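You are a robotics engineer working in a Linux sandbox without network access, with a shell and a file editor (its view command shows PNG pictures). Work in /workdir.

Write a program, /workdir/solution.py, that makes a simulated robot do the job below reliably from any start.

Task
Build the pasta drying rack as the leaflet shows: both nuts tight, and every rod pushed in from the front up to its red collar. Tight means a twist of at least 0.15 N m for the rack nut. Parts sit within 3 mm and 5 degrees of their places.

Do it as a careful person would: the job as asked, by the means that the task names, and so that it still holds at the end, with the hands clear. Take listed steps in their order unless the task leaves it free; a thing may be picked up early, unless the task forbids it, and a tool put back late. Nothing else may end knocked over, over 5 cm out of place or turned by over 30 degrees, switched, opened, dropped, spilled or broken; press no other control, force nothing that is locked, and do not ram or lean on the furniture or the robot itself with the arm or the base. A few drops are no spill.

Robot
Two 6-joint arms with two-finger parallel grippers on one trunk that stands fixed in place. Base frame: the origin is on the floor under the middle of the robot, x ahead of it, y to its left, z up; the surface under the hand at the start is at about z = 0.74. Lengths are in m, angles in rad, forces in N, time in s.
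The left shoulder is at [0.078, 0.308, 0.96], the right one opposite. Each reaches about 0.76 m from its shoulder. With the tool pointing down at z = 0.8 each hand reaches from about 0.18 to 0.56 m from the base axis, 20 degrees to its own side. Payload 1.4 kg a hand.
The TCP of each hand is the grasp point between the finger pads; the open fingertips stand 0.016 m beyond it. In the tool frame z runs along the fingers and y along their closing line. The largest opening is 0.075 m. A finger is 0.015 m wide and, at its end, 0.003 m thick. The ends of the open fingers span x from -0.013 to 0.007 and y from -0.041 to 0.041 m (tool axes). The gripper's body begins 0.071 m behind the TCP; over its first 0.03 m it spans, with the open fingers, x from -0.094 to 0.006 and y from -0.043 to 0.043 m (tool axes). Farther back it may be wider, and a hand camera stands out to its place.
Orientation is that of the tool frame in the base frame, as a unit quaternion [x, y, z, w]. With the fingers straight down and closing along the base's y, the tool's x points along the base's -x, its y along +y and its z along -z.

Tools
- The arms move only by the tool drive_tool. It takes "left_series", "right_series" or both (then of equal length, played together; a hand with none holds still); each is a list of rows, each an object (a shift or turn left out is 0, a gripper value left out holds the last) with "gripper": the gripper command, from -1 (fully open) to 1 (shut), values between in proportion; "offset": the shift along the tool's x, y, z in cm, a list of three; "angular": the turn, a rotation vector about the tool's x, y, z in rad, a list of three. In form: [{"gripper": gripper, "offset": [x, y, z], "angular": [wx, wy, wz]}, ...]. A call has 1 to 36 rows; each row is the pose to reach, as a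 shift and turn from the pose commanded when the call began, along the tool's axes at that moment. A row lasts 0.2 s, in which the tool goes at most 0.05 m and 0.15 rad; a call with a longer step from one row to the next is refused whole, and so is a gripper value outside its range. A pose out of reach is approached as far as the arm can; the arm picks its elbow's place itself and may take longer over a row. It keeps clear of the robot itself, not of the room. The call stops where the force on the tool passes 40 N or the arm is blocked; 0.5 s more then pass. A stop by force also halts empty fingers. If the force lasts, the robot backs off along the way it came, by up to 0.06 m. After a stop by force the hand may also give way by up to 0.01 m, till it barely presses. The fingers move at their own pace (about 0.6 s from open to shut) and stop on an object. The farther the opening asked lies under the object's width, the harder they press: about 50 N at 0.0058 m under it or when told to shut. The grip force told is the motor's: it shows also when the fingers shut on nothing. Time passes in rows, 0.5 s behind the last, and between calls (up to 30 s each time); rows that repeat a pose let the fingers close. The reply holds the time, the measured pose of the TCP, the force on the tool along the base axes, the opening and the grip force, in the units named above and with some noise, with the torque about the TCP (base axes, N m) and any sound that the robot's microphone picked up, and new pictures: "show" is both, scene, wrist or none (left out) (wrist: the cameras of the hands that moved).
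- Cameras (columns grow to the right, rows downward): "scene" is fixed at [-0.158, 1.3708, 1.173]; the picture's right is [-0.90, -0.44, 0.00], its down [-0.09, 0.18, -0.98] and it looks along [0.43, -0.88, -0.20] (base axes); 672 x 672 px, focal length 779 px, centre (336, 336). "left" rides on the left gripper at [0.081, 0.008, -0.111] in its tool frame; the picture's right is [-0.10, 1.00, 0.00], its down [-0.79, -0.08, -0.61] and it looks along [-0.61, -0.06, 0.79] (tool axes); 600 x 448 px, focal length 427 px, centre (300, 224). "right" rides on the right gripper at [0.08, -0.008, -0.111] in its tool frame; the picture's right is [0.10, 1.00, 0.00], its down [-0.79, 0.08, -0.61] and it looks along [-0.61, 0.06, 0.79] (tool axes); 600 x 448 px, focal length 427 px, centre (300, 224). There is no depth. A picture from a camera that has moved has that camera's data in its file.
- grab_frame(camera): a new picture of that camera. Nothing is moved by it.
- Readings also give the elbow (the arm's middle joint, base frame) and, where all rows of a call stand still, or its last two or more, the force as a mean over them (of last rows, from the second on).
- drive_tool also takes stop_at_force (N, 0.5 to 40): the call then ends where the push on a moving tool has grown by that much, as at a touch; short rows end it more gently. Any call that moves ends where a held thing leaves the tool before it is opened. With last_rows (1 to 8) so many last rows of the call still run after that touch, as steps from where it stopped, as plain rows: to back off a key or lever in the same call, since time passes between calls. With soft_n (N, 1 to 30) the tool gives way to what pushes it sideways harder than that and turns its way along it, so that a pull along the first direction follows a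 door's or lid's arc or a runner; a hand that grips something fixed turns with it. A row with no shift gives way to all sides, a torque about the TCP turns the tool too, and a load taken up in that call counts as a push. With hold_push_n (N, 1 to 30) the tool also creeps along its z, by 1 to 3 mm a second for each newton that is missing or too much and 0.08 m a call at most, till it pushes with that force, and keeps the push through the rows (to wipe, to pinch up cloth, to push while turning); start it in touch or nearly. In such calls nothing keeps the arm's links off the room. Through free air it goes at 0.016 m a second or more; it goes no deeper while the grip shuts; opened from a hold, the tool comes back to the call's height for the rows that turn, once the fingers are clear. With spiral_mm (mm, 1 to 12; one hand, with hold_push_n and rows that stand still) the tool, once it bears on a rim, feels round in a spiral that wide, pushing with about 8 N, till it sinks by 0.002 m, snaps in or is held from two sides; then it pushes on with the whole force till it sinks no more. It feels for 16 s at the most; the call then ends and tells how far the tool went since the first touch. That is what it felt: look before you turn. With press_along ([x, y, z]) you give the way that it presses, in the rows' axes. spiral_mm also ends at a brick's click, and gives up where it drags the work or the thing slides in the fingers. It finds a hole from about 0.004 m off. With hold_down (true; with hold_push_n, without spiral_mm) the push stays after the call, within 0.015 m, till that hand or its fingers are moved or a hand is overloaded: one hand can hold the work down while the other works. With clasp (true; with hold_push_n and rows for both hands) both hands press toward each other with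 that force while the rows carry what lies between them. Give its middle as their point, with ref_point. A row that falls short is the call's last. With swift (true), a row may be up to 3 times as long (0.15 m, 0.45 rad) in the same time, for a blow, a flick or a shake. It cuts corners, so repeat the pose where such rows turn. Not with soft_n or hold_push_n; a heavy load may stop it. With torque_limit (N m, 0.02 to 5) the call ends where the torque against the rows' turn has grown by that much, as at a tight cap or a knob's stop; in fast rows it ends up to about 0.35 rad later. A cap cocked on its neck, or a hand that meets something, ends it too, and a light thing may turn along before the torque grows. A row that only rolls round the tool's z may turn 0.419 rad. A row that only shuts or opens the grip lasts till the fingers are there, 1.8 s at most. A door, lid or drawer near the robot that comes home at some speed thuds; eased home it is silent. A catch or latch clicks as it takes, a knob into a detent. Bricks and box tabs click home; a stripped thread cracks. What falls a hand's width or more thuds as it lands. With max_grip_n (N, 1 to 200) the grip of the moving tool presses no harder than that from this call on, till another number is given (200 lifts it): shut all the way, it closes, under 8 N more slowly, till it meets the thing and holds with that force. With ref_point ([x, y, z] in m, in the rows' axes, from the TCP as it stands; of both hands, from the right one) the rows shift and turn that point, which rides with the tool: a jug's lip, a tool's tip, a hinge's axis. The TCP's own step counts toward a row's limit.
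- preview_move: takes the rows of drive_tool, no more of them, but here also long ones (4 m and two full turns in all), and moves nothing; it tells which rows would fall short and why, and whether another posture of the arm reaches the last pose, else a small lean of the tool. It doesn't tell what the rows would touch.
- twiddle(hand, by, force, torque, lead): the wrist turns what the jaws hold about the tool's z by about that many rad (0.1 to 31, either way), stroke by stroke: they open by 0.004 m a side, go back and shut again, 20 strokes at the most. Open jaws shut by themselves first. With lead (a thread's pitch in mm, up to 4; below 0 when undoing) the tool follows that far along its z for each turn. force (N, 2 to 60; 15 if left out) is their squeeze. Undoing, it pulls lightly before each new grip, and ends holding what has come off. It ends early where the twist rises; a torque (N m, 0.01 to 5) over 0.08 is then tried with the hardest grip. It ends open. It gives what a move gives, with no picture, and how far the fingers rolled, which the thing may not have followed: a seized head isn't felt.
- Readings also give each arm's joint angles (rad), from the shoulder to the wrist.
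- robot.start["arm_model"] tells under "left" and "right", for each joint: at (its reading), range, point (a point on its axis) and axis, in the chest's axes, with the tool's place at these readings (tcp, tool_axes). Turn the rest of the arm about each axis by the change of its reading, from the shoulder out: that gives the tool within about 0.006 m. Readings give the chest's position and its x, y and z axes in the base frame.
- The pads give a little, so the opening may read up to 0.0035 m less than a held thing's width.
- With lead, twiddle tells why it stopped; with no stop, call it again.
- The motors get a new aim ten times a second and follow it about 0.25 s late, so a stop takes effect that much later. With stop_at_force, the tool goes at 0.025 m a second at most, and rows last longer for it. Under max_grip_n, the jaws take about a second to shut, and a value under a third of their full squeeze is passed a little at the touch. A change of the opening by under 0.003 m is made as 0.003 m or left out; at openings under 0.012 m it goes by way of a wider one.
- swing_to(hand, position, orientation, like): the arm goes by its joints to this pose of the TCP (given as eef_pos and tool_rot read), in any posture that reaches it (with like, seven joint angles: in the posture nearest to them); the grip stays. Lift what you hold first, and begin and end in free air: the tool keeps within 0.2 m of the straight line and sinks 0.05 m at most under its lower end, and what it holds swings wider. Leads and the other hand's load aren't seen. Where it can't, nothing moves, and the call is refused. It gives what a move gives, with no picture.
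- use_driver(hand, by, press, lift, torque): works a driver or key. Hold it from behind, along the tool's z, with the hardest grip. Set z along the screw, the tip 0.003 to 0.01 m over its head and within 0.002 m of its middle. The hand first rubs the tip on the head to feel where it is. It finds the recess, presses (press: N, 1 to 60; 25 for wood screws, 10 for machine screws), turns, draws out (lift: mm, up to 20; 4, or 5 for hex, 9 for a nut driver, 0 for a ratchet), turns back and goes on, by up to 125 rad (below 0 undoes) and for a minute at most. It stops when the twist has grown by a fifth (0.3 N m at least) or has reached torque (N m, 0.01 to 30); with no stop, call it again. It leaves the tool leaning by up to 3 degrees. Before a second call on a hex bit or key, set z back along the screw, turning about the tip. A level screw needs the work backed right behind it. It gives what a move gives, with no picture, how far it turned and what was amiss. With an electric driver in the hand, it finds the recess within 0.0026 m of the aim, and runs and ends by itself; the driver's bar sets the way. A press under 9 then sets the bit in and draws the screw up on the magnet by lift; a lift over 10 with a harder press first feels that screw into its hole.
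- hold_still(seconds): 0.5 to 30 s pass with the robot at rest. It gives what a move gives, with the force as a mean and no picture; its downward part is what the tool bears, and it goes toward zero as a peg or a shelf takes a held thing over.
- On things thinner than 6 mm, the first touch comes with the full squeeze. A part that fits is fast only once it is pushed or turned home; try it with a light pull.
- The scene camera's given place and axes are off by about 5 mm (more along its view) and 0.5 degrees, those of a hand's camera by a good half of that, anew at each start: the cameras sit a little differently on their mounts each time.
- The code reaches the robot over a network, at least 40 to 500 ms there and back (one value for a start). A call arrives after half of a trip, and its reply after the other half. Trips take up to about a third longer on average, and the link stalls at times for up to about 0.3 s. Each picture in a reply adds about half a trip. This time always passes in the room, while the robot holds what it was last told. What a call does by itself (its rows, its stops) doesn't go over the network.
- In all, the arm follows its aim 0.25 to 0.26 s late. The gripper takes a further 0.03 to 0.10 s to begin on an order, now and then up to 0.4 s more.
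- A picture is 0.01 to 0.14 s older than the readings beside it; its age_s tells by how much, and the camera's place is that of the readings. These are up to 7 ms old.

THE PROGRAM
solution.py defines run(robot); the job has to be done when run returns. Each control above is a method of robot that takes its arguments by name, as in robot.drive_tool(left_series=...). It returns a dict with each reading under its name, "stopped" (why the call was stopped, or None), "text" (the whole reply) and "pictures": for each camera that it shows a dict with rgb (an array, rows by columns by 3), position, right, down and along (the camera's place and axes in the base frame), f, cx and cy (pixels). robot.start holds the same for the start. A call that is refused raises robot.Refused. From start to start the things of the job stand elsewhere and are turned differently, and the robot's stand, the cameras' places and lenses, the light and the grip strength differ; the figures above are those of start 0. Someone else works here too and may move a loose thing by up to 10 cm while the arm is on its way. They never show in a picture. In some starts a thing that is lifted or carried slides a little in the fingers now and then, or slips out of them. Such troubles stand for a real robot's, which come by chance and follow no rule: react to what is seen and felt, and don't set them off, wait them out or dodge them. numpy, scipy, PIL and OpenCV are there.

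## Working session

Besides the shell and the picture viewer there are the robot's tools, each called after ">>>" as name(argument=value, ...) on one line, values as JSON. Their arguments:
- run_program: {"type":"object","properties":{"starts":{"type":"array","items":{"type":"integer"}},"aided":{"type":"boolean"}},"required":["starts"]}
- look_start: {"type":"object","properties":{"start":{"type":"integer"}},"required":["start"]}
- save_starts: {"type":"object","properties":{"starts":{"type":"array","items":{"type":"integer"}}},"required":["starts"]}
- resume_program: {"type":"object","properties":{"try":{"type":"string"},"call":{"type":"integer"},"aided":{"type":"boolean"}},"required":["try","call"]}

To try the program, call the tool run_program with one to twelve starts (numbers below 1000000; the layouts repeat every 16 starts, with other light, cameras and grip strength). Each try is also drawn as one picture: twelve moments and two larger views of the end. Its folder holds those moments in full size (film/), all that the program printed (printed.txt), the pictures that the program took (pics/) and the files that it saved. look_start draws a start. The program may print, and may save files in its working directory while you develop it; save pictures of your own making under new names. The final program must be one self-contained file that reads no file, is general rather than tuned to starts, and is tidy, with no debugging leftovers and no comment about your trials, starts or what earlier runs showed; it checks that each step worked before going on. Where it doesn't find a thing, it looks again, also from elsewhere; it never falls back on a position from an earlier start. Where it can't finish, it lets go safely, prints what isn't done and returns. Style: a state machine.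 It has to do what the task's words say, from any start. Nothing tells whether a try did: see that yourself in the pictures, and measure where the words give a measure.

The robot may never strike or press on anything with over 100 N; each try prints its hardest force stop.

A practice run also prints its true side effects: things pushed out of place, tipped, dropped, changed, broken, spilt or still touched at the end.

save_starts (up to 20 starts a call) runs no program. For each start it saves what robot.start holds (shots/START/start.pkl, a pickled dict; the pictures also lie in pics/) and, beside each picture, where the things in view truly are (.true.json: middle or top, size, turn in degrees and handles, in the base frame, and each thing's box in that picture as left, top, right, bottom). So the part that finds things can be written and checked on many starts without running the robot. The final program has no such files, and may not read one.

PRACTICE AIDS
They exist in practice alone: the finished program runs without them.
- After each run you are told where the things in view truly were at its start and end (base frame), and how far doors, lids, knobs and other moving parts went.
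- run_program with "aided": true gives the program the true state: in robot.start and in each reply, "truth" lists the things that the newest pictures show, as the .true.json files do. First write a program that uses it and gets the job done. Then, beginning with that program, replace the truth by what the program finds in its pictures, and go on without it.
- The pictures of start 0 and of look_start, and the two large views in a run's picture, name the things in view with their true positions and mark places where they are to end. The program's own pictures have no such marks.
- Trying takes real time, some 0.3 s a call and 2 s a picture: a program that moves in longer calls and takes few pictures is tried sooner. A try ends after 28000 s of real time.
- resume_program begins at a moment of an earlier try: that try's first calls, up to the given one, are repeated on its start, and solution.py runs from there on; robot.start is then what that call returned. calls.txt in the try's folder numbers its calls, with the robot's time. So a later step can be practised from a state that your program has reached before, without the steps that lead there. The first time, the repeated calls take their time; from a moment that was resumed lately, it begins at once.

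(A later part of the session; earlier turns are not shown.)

>>> run_program(starts=[128,129,130,131,133,135,137,138,139,141], aided=true)

```text
start 128: the program ran to its end; ended at 529 s after 346 calls; force stops 0; side effects: rack post0 is still touched; picture: runs/038_start128/film.png
truly, at the start (base frame, m): rack base middle [0.381, -0.014, 0.754], turned 89.0 degrees; rack post middle [0.501, 0.163, 0.87], turned -69.0 degrees; rack post middle [0.567, -0.005, 0.87], turned -69.0 degrees; rack beam middle [0.259, 0.018, 0.752], turned -95.0 degrees; drying rod middle [0.492, 0.373, 0.759], turned -105.0 degrees; drying rod middle [0.483, 0.339, 0.759], turned -105.0 degrees; drying rod middle [0.475, 0.308, 0.759], turned -105.0 degrees; drying rod middle [0.466, 0.276, 0.759], turned -105.0 degrees; drying rod middle [0.433, -0.31, 0.759], turned -105.0 degrees; drying rod middle [0.425, -0.342, 0.759], turned -105.0 degrees; drying rod middle [0.416, -0.374, 0.759], turned -105.0 degrees; drying rod middle [0.407, -0.406, 0.759], turned -105.0 degrees; drying rod middle [0.398, -0.439, 0.759], turned -105.0 degrees; rack nut middle [0.253, 0.316, 0.75], turned -93.0 degrees; rack nut middle [0.246, -0.226, 0.75], turned -104.0 degrees; rod cradle middle [0.416, -0.374, 0.75], turned -105.0 degrees
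truly, at the end (base frame, m): rack base middle [0.381, -0.014, 0.754], turned 89.0 degrees; rack post middle [0.429, 0.163, 0.892], turned 1.0 degrees; rack post middle [0.567, -0.005, 0.87], turned -69.0 degrees; rack beam middle [0.259, 0.018, 0.752], turned -95.0 degrees; drying rod middle [0.492, 0.373, 0.759], turned -105.0 degrees; drying rod middle [0.483, 0.339, 0.759], turned -105.0 degrees; drying rod middle [0.475, 0.308, 0.759], turned -105.0 degrees; drying rod middle [0.466, 0.276, 0.759], turned -105.0 degrees; drying rod middle [0.433, -0.31, 0.759], turned -105.0 degrees; drying rod middle [0.425, -0.342, 0.759], turned -105.0 degrees; drying rod middle [0.416, -0.374, 0.759], turned -105.0 degrees; drying rod middle [0.407, -0.406, 0.759], turned -105.0 degrees; drying rod middle [0.398, -0.439, 0.759], turned -105.0 degrees; rack nut middle [0.253, 0.316, 0.75], turned -93.0 degrees; rack nut middle [0.246, -0.226, 0.75], turned -104.0 degrees; post rest middle [0.534, 0.079, 0.753], turned -69.0 degrees
POST: the post does not go into its place
POST: the post cannot be lined up
RECOVER: the post is not to be made out in the hand
RECOVER: the post is not to be made out in the hand
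RECOVER: the post is not to be made out in the hand
RECOVER: the post is not to be made out in the hand
RECOVER: the post is not to be made out in the hand
Not done: 2 x post, 1 x beam, 2 x nut, 9 x rod

start 129: the program ran to its end; ended at 1449 s after 587 calls; force stops 0; side effects: none; picture: runs/038_start129/film.png
truly, at the start (base frame, m): rack base middle [0.381, 0.093, 0.754], turned -89.0 degrees; rack post middle [0.512, 0.266, 0.87], turned -83.0 degrees; rack post middle [0.533, 0.087, 0.87], turned -83.0 degrees; rack beam middle [0.247, 0.085, 0.752], turned -86.0 degrees; drying rod middle [0.349, 0.527, 0.759], turned -61.0 degrees; drying rod middle [0.366, 0.497, 0.759], turned -61.0 degrees; drying rod middle [0.382, 0.468, 0.759], turned -61.0 degrees; drying rod middle [0.398, 0.439, 0.759], turned -61.0 degrees; drying rod middle [0.428, -0.209, 0.759], turned -101.0 degrees; drying rod middle [0.421, -0.241, 0.759], turned -101.0 degrees; drying rod middle [0.415, -0.274, 0.759], turned -101.0 degrees; drying rod middle [0.408, -0.306, 0.759], turned -101.0 degrees; drying rod middle [0.402, -0.34, 0.759], turned -101.0 degrees; rack nut middle [0.214, 0.418, 0.75], turned 84.0 degrees; rack nut middle [0.211, -0.165, 0.75], turned -74.0 degrees; post rest middle [0.523, 0.176, 0.753], turned -83.0 degrees
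truly, at the end (base frame, m): rack base middle [0.384, 0.175, 0.754], turned -99.0 degrees; rack post middle [0.413, 0.359, 0.872], turned -99.0 degrees; rack post middle [0.354, -0.008, 0.872], turned 170.0 degrees; rack beam middle [0.384, 0.175, 0.97], turned 81.0 degrees; drying rod middle [0.349, 0.528, 0.759], turned -61.0 degrees; drying rod middle [0.365, 0.498, 0.759], turned -61.0 degrees; drying rod middle [0.381, 0.469, 0.759], turned -61.0 degrees; drying rod middle [0.397, 0.44, 0.759], turned -61.0 degrees; drying rod middle [0.428, -0.209, 0.759], turned -101.0 degrees; drying rod middle [0.421, -0.241, 0.759], turned -101.0 degrees; drying rod middle [0.415, -0.274, 0.759], turned -101.0 degrees; drying rod middle [0.408, -0.306, 0.759], turned -101.0 degrees; drying rod middle [0.402, -0.34, 0.759], turned -101.0 degrees; rack nut middle [0.214, 0.418, 0.75], turned 84.0 degrees; rack nut middle [0.211, -0.165, 0.75], turned -74.0 degrees; rod cradle middle [0.373, 0.484, 0.75], turned -61.0 degrees
POST: the post has shifted in the hand
POST: the left arm finds no way to a pose
POST: the base is not where it was
POST: the post does not go into its place
BEAM: the beam slipped out of the right hand
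BEAM: the left hand did not get hold of the beam
BEAM: the beam is not where it was
BEAM: the left hand did not get hold of the beam
BEAM: the beam is not where it was
Not done: 2 x nut, 9 x rod

start 130: the program ran to its end; ended at 663 s after 300 calls; force stops 0; side effects: none; picture: runs/038_start130/film.png
truly, at the start (base frame, m): rack base middle [0.447, 0.044, 0.754], turned -91.0 degrees; rack post middle [0.579, 0.178, 0.87], turned -96.0 degrees; rack post middle [0.56, -0.001, 0.87], turned -96.0 degrees; rack beam middle [0.286, 0.026, 0.752], turned -94.0 degrees; drying rod middle [0.472, 0.473, 0.759], turned -98.0 degrees; drying rod middle [0.467, 0.439, 0.759], turned -98.0 degrees; drying rod middle [0.462, 0.406, 0.759], turned -98.0 degrees; drying rod middle [0.458, 0.373, 0.759], turned -98.0 degrees; drying rod middle [0.503, -0.241, 0.759], turned -87.0 degrees; drying rod middle [0.505, -0.274, 0.759], turned -87.0 degrees; drying rod middle [0.506, -0.307, 0.759], turned -87.0 degrees; drying rod middle [0.508, -0.34, 0.759], turned -87.0 degrees; drying rod middle [0.51, -0.375, 0.759], turned -87.0 degrees; rack nut middle [0.326, 0.309, 0.75], turned -125.0 degrees; rack nut middle [0.341, -0.247, 0.75], turned -88.0 degrees; rod cradle middle [0.465, 0.423, 0.75], turned -98.0 degrees
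truly, at the end (base frame, m): rack base middle [0.447, 0.044, 0.754], turned -91.0 degrees; rack post middle [0.45, 0.23, 0.872], turned -90.0 degrees; rack post middle [0.444, -0.142, 0.872], turned -1.0 degrees; rack beam middle [0.448, 0.044, 0.97], turned 89.0 degrees; drying rod middle [0.472, 0.473, 0.759], turned -98.0 degrees; drying rod middle [0.467, 0.439, 0.759], turned -98.0 degrees; drying rod middle [0.462, 0.406, 0.759], turned -98.0 degrees; drying rod middle [0.458, 0.373, 0.759], turned -98.0 degrees; drying rod middle [0.503, -0.241, 0.759], turned -87.0 degrees; drying rod middle [0.505, -0.274, 0.759], turned -87.0 degrees; drying rod middle [0.506, -0.307, 0.759], turned -87.0 degrees; drying rod middle [0.508, -0.34, 0.759], turned -87.0 degrees; drying rod middle [0.51, -0.375, 0.759], turned -87.0 degrees; rack nut middle [0.326, 0.309, 0.75], turned -125.0 degrees; rack nut middle [0.341, -0.247, 0.75], turned -88.0 degrees; rod cradle middle [0.465, 0.423, 0.75], turned -98.0 degrees
BEAM: the beam slipped out of the right hand
BEAM: the beam slipped out of the right hand
Not done: 2 x nut, 9 x rod

start 131: the program ran to its end; ended at 568 s after 251 calls; force stops 0; side effects: none; picture: runs/038_start131/film.png
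truly, at the start (base frame, m): rack base middle [0.475, 0.031, 0.754], turned -89.0 degrees; rack post middle [0.674, 0.164, 0.87], turned -108.0 degrees; rack post middle [0.62, -0.007, 0.87], turned -108.0 degrees; rack beam middle [0.368, 0.031, 0.752], turned -85.0 degrees; drying rod middle [0.548, 0.418, 0.759], turned -90.0 degrees; drying rod middle [0.548, 0.384, 0.759], turned -90.0 degrees; drying rod middle [0.548, 0.351, 0.759], turned -90.0 degrees; drying rod middle [0.548, 0.318, 0.759], turned -90.0 degrees; drying rod middle [0.487, -0.255, 0.759], turned -82.0 degrees; drying rod middle [0.492, -0.288, 0.759], turned -82.0 degrees; drying rod middle [0.496, -0.321, 0.759], turned -82.0 degrees; drying rod middle [0.501, -0.353, 0.759], turned -82.0 degrees; drying rod middle [0.505, -0.387, 0.759], turned -82.0 degrees; rack nut middle [0.329, 0.3, 0.75], turned -79.0 degrees; rack nut middle [0.313, -0.265, 0.75], turned -97.0 degrees; rod cradle middle [0.496, -0.321, 0.75], turned -82.0 degrees
truly, at the end (base frame, m): rack base middle [0.475, 0.031, 0.754], turned -89.0 degrees; rack post middle [0.473, 0.217, 0.872], turned -89.0 degrees; rack post middle [0.478, -0.155, 0.872], turned -179.0 degrees; rack beam middle [0.475, 0.031, 0.97], turned -89.0 degrees; drying rod middle [0.548, 0.418, 0.759], turned -90.0 degrees; drying rod middle [0.548, 0.384, 0.759], turned -90.0 degrees; drying rod middle [0.548, 0.351, 0.759], turned -90.0 degrees; drying rod middle [0.548, 0.318, 0.759], turned -90.0 degrees; drying rod middle [0.487, -0.255, 0.759], turned -82.0 degrees; drying rod middle [0.492, -0.288, 0.759], turned -82.0 degrees; drying rod middle [0.496, -0.321, 0.759], turned -82.0 degrees; drying rod middle [0.501, -0.353, 0.759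], turned -82.0 degrees; drying rod middle [0.505, -0.387, 0.759], turned -82.0 degrees; rack nut middle [0.329, 0.3, 0.75], turned -79.0 degrees; rack nut middle [0.313, -0.265, 0.75], turned -97.0 degrees; rod cradle middle [0.496, -0.321, 0.75], turned -82.0 degrees
BEAM: the beam slipped out of the left hand
Not done: 2 x nut, 9 x rod

start 133: the program ran to its end; ended at 1402 s after 1001 calls; force stops 0; side effects: none; picture: runs/038_start133/film.png
truly, at the start (base frame, m): rack base middle [0.368, 0.14, 0.754], turned -90.0 degrees; rack post middle [0.587, 0.223, 0.87], turned -107.0 degrees; rack post middle [0.534, 0.051, 0.87], turned -107.0 degrees; rack beam middle [0.243, 0.123, 0.752], turned -100.0 degrees; drying rod middle [0.369, 0.548, 0.759], turned -79.0 degrees; drying rod middle [0.376, 0.514, 0.759], turned -79.0 degrees; drying rod middle [0.382, 0.482, 0.759], turned -79.0 degrees; drying rod middle [0.388, 0.449, 0.759], turned -79.0 degrees; drying rod middle [0.439, -0.142, 0.759], turned -106.0 degrees; drying rod middle [0.43, -0.173, 0.759], turned -106.0 degrees; drying rod middle [0.421, -0.205, 0.759], turned -106.0 degrees; drying rod middle [0.413, -0.237, 0.759], turned -106.0 degrees; drying rod middle [0.403, -0.27, 0.759], turned -106.0 degrees; rack nut middle [0.198, 0.451, 0.75], turned -92.0 degrees; rack nut middle [0.251, -0.18, 0.75], turned -77.0 degrees; rod cradle middle [0.421, -0.206, 0.75], turned -106.0 degrees
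truly, at the end (base frame, m): rack base middle [0.384, 0.141, 0.754], turned -91.0 degrees; rack post middle [0.389, 0.327, 0.872], turned -91.0 degrees; rack post middle [0.38, -0.045, 0.872], turned 178.0 degrees; rack beam middle [0.26, 0.144, 0.752], turned -91.0 degrees; drying rod middle [0.369, 0.548, 0.759], turned -79.0 degrees; drying rod middle [0.376, 0.514, 0.759], turned -79.0 degrees; drying rod middle [0.382, 0.482, 0.759], turned -79.0 degrees; drying rod middle [0.388, 0.449, 0.759], turned -79.0 degrees; drying rod middle [0.439, -0.142, 0.759], turned -106.0 degrees; drying rod middle [0.43, -0.173, 0.759], turned -106.0 degrees; drying rod middle [0.421, -0.205, 0.759], turned -106.0 degrees; drying rod middle [0.413, -0.237, 0.759], turned -106.0 degrees; drying rod middle [0.403, -0.27, 0.759], turned -106.0 degrees; rack nut middle [0.198, 0.451, 0.75], turned -92.0 degrees; rack nut middle [0.251, -0.18, 0.75], turned -77.0 degrees; rod cradle middle [0.379, 0.498, 0.75], turned -79.0 degrees
BEAM: the beam slipped out of the right hand
BEAM: the beam does not go into its place
BEAM: the beam does not go into its place
BEAM: the beam does not go into its place
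BEAM: the beam does not go into its place
BEAM: the beam does not go into its place
BEAM: the beam does not go into its place
Not done: 1 x beam, 2 x nut, 9 x rod

start 135: the program ran to its end; ended at 649 s after 299 calls; force stops 2, the hardest at 44 N; side effects: rack beam was dropped, not set down; rack post0 was dropped, not set down; picture: runs/038_start135/film.png
truly, at the start (base frame, m): rack base middle [0.377, -0.053, 0.754], turned -101.0 degrees; rack post middle [0.52, 0.04, 0.87], turned -90.0 degrees; rack post middle [0.52, -0.14, 0.87], turned -90.0 degrees; rack beam middle [0.607, -0.143, 0.752], turned -83.0 degrees; drying rod middle [0.427, 0.342, 0.759], turned -82.0 degrees; drying rod middle [0.432, 0.308, 0.759], turned -82.0 degrees; drying rod middle [0.437, 0.275, 0.759], turned -82.0 degrees; drying rod middle [0.442, 0.242, 0.759], turned -82.0 degrees; drying rod middle [0.395, -0.351, 0.759], turned -91.0 degrees; drying rod middle [0.395, -0.384, 0.759], turned -91.0 degrees; drying rod middle [0.394, -0.417, 0.759], turned -91.0 degrees; drying rod middle [0.393, -0.45, 0.759], turned -91.0 degrees; drying rod middle [0.393, -0.484, 0.759], turned -91.0 degrees; rack nut middle [0.23, 0.258, 0.75], turned -68.0 degrees; rack nut middle [0.218, -0.356, 0.75], turned -121.0 degrees; rod cradle middle [0.435, 0.292, 0.75], turned -82.0 degrees
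truly, at the end (base frame, m): rack base middle [0.377, -0.053, 0.754], turned -101.0 degrees; rack post middle [0.412, 0.13, 0.872], turned -101.0 degrees; rack post middle [0.342, -0.235, 0.872], turned -11.0 degrees; rack beam middle [0.378, -0.052, 0.97], turned 79.0 degrees; drying rod middle [0.427, 0.342, 0.759], turned -82.0 degrees; drying rod middle [0.432, 0.308, 0.759], turned -82.0 degrees; drying rod middle [0.437, 0.275, 0.759], turned -82.0 degrees; drying rod middle [0.442, 0.242, 0.759], turned -82.0 degrees; drying rod middle [0.395, -0.351, 0.759], turned -91.0 degrees; drying rod middle [0.395, -0.384, 0.759], turned -91.0 degrees; drying rod middle [0.394, -0.417, 0.759], turned -91.0 degrees; drying rod middle [0.393, -0.45, 0.759], turned -91.0 degrees; drying rod middle [0.393, -0.484, 0.759], turned -91.0 degrees; rack nut middle [0.23, 0.258, 0.75], turned -68.0 degrees; rack nut middle [0.218, -0.356, 0.75], turned -121.0 degrees; rod cradle middle [0.394, -0.417, 0.75], turned -91.0 degrees
POST: the post slipped out of the left hand
BEAM: the beam slipped out of the left hand
Not done: 2 x nut, 9 x rod

start 137: the program ran to its end; ended at 704 s after 373 calls; force stops 0; side effects: rack beam is still touched; picture: runs/038_start137/film.png
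truly, at the start (base frame, m): rack base middle [0.442, 0.152, 0.754], turned 94.0 degrees; rack post middle [0.648, 0.208, 0.87], turned -110.0 degrees; rack post middle [0.587, 0.039, 0.87], turned -110.0 degrees; rack beam middle [0.303, 0.15, 0.752], turned -91.0 degrees; drying rod middle [0.457, 0.555, 0.759], turned -80.0 degrees; drying rod middle [0.463, 0.521, 0.759], turned -80.0 degrees; drying rod middle [0.469, 0.489, 0.759], turned -80.0 degrees; drying rod middle [0.475, 0.457, 0.759], turned -80.0 degrees; drying rod middle [0.487, -0.14, 0.759], turned -101.0 degrees; drying rod middle [0.48, -0.173, 0.759], turned -101.0 degrees; drying rod middle [0.474, -0.205, 0.759], turned -101.0 degrees; drying rod middle [0.468, -0.238, 0.759], turned -101.0 degrees; drying rod middle [0.462, -0.271, 0.759], turned -101.0 degrees; rack nut middle [0.288, 0.45, 0.75], turned -78.0 degrees; rack nut middle [0.297, -0.151, 0.75], turned -102.0 degrees; rod cradle middle [0.474, -0.206, 0.75], turned -101.0 degrees
truly, at the end (base frame, m): rack base middle [0.442, 0.152, 0.754], turned 94.0 degrees; rack post middle [0.427, 0.337, 0.872], turned -175.0 degrees; rack post middle [0.456, -0.034, 0.872], turned 5.0 degrees; rack beam middle [0.442, 0.151, 1.023], turned -85.0 degrees; drying rod middle [0.457, 0.555, 0.759], turned -80.0 degrees; drying rod middle [0.463, 0.522, 0.759], turned -80.0 degrees; drying rod middle [0.469, 0.489, 0.759], turned -80.0 degrees; drying rod middle [0.475, 0.457, 0.759], turned -79.0 degrees; drying rod middle [0.481, -0.148, 0.762], turned -106.0 degrees; drying rod middle [0.481, -0.173, 0.759], turned -101.0 degrees; drying rod middle [0.474, -0.205, 0.759], turned -101.0 degrees; drying rod middle [0.468, -0.238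, 0.759], turned -101.0 degrees; drying rod middle [0.462, -0.271, 0.759], turned -101.0 degrees; rack nut middle [0.288, 0.45, 0.75], turned -78.0 degrees; rack nut middle [0.295, -0.15, 0.75], turned -101.0 degrees; post rest middle [0.617, 0.124, 0.753], turned -110.0 degrees
POST: the post slipped out of the left hand
POST: the post does not go into its place
POST: the post slipped out of the left hand
ion axis must match exactly, but along dimension 1, the array at index 0 has size 6 and the array at index 1 has size 0

start 138: the program ran to its end; ended at 191 s after 84 calls; force stops 0; side effects: none; picture: runs/038_start138/film.png
truly, at the start (base frame, m): rack base middle [0.474, 0.03, 0.754], turned -89.0 degrees; rack post middle [0.643, 0.094, 0.87], turned -100.0 degrees; rack post middle [0.611, -0.084, 0.87], turned -100.0 degrees; rack beam middle [0.373, -0.021, 0.752], turned -91.0 degrees; drying rod middle [0.532, 0.418, 0.759], turned -89.0 degrees; drying rod middle [0.533, 0.384, 0.759], turned -89.0 degrees; drying rod middle [0.534, 0.351, 0.759], turned -89.0 degrees; drying rod middle [0.534, 0.318, 0.759], turned -89.0 degrees; drying rod middle [0.584, -0.284, 0.759], turned -101.0 degrees; drying rod middle [0.578, -0.316, 0.759], turned -101.0 degrees; drying rod middle [0.571, -0.349, 0.759], turned -101.0 degrees; drying rod middle [0.565, -0.381, 0.759], turned -101.0 degrees; drying rod middle [0.559, -0.415, 0.759], turned -101.0 degrees; rack nut middle [0.375, 0.22, 0.75], turned 28.0 degrees; rack nut middle [0.375, -0.291, 0.75], turned 158.0 degrees; post rest middle [0.627, 0.005, 0.753], turned -100.0 degrees
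truly, at the end (base frame, m): rack base middle [0.474, 0.03, 0.754], turned -89.0 degrees; rack post middle [0.7, 0.14, 0.753], turned -99.0 degrees; rack post middle [0.611, -0.084, 0.87], turned -100.0 degrees; rack beam middle [0.373, -0.021, 0.752], turned -91.0 degrees; drying rod middle [0.532, 0.418, 0.759], turned -89.0 degrees; drying rod middle [0.533, 0.384, 0.759], turned -89.0 degrees; drying rod middle [0.534, 0.351, 0.759], turned -89.0 degrees; drying rod middle [0.534, 0.318, 0.759], turned -89.0 degrees; drying rod middle [0.584, -0.284, 0.759], turned -101.0 degrees; drying rod middle [0.578, -0.316, 0.759], turned -101.0 degrees; drying rod middle [0.571, -0.349, 0.759], turned -101.0 degrees; drying rod middle [0.565, -0.381, 0.759], turned -101.0 degrees; drying rod middle [0.559, -0.415, 0.759], turned -101.0 degrees; rack nut middle [0.375, 0.22, 0.75], turned 28.0 degrees; rack nut middle [0.375, -0.291, 0.75], turned 158.0 degrees; rod cradle middle [0.533, 0.368, 0.75], turned -89.0 degrees
POST: the post slipped out of the left hand
POST: the post is out of reach
POST: the post is out of reach
POST: the post is out of reach
POST: the post is out of reach
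POST: the post is out of reach
POST: the post is out of reach
Not done: 2 x post, 1 x beam, 2 x nut, 9 x rod

start 139: the program ran to its end; ended at 589 s after 232 calls; force stops 0; side effects: rack beam is still touched; picture: runs/038_start139/film.png
truly, at the start (base frame, m): rack base middle [0.471, 0.001, 0.754], turned -88.0 degrees; rack post middle [0.679, 0.055, 0.87], turned -106.0 degrees; rack post middle [0.629, -0.118, 0.87], turned -106.0 degrees; rack beam middle [0.345, -0.023, 0.752], turned -98.0 degrees; drying rod middle [0.552, 0.382, 0.759], turned -103.0 degrees; drying rod middle [0.544, 0.349, 0.759], turned -103.0 degrees; drying rod middle [0.537, 0.316, 0.759], turned -103.0 degrees; drying rod middle [0.529, 0.284, 0.759], turned -103.0 degrees; drying rod middle [0.538, -0.284, 0.759], turned -71.0 degrees; drying rod middle [0.549, -0.315, 0.759], turned -71.0 degrees; drying rod middle [0.559, -0.347, 0.759], turned -71.0 degrees; drying rod middle [0.57, -0.378, 0.759], turned -71.0 degrees; drying rod middle [0.582, -0.41, 0.759], turned -71.0 degrees; rack nut middle [0.315, 0.245, 0.75], turned 73.0 degrees; rack nut middle [0.361, -0.328, 0.75], turned -60.0 degrees; rod cradle middle [0.541, 0.333, 0.75], turned -103.0 degrees
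truly, at the end (base frame, m): rack base middle [0.471, 0.001, 0.754], turned -88.0 degrees; rack post middle [0.463, 0.187, 0.872], turned -87.0 degrees; rack post middle [0.478, -0.185, 0.872], turned -87.0 degrees; rack beam middle [0.15, -0.075, 0.242], turned 135.0 degrees; drying rod middle [0.552, 0.382, 0.759], turned -103.0 degrees; drying rod middle [0.544, 0.349, 0.759], turned -103.0 degrees; drying rod middle [0.537, 0.316, 0.759], turned -103.0 degrees; drying rod middle [0.529, 0.284, 0.759], turned -103.0 degrees; drying rod middle [0.538, -0.284, 0.759], turned -71.0 degrees; drying rod middle [0.549, -0.315, 0.759], turned -71.0 degrees; drying rod middle [0.559, -0.347, 0.759], turned -71.0 degrees; drying rod middle [0.57, -0.378, 0.759], turned -71.0 degrees; drying rod middle [0.582, -0.41, 0.759], turned -71.0 degrees; rack nut middle [0.315, 0.245, 0.75], turned 73.0 degrees; rack nut middle [0.361, -0.328, 0.75], turned -60.0 degrees; rod cradle middle [0.541, 0.333, 0.75], turned -103.0 degrees
POST: the post has shifted in the hand
BEAM: the beam slipped out of the left hand
SEARCH: a beam is not to be found
SEARCH: a beam is not to be found
Not done: 1 x beam, 2 x nut, 9 x rod

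start 141: the program ran to its end; ended at 892 s after 400 calls; force stops 0; side effects: none; picture: runs/038_start141/film.png
truly, at the start (base frame, m): rack base middle [0.373, 0.001, 0.754], turned -87.0 degrees; rack post middle [0.55, 0.02, 0.87], turned -92.0 degrees; rack post middle [0.542, -0.16, 0.87], turned -92.0 degrees; rack beam middle [0.229, 0.007, 0.752], turned -90.0 degrees; drying rod middle [0.431, 0.431, 0.759], turned -108.0 degrees; drying rod middle [0.421, 0.399, 0.759], turned -108.0 degrees; drying rod middle [0.41, 0.367, 0.759], turned -108.0 degrees; drying rod middle [0.4, 0.336, 0.759], turned -108.0 degrees; drying rod middle [0.394, -0.281, 0.759], turned -91.0 degrees; drying rod middle [0.394, -0.314, 0.759], turned -91.0 degrees; drying rod middle [0.393, -0.347, 0.759], turned -91.0 degrees; drying rod middle [0.393, -0.38, 0.759], turned -91.0 degrees; drying rod middle [0.392, -0.414, 0.759], turned -91.0 degrees; rack nut middle [0.234, 0.292, 0.75], turned -71.0 degrees; rack nut middle [0.228, -0.253, 0.75], turned -92.0 degrees; rod cradle middle [0.393, -0.348, 0.75], turned -91.0 degrees
truly, at the end (base frame, m): rack base middle [0.373, 0.001, 0.754], turned -87.0 degrees; rack post middle [0.364, 0.186, 0.872], turned -177.0 degrees; rack post middle [0.383, -0.185, 0.872], turned -86.0 degrees; rack beam middle [0.373, 0.001, 0.97], turned 93.0 degrees; drying rod middle [0.431, 0.431, 0.759], turned -108.0 degrees; drying rod middle [0.421, 0.399, 0.759], turned -108.0 degrees; drying rod middle [0.41, 0.367, 0.759], turned -108.0 degrees; drying rod middle [0.4, 0.336, 0.759], turned -108.0 degrees; drying rod middle [0.394, -0.281, 0.759], turned -91.0 degrees; drying rod middle [0.394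, -0.314, 0.759], turned -91.0 degrees; drying rod middle [0.393, -0.347, 0.759], turned -91.0 degrees; drying rod middle [0.393, -0.38, 0.759], turned -91.0 degrees; drying rod middle [0.392, -0.414, 0.759], turned -91.0 degrees; rack nut middle [0.234, 0.292, 0.75], turned -71.0 degrees; rack nut middle [0.228, -0.253, 0.75], turned -92.0 degrees; rod cradle middle [0.416, 0.384, 0.75], turned -108.0 degrees
POST: the post slipped out of the left hand
POST: the post does not go into its place
BEAM: the beam slipped out of the right hand
Not done: 2 x nut, 9 x rod
```

```bash
cd /workdir; wc -l src/*.py; ls runs | tail -20; cat dev/build.sh
```

```text
   158 src/10_base.py
   247 src/20_vision.py
   330 src/30_arm.py
   360 src/40_world.py
   237 src/50_space.py
   580 src/60_skills.py
   619 src/70_job.py
  2531 total
036_start115
036_start116
036_start117
036_start118
036_start119
036_start120
036_start124
036_start126
036_start127
037_start119
038_start128
038_start129
038_start130
038_start131
038_start133
038_start135
038_start137
038_start138
038_start139
038_start141
#!/bin/bash
# build.sh final | dev [extra files]
cd /workdir
if [ "$1" = final ]; then python3 dev/final.py solution.py; else shift; cat src/*.py dev/devwrap.py "$@" > solution.py; fi
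python3 -m py_compile solution.py && wc -l solution.py
```

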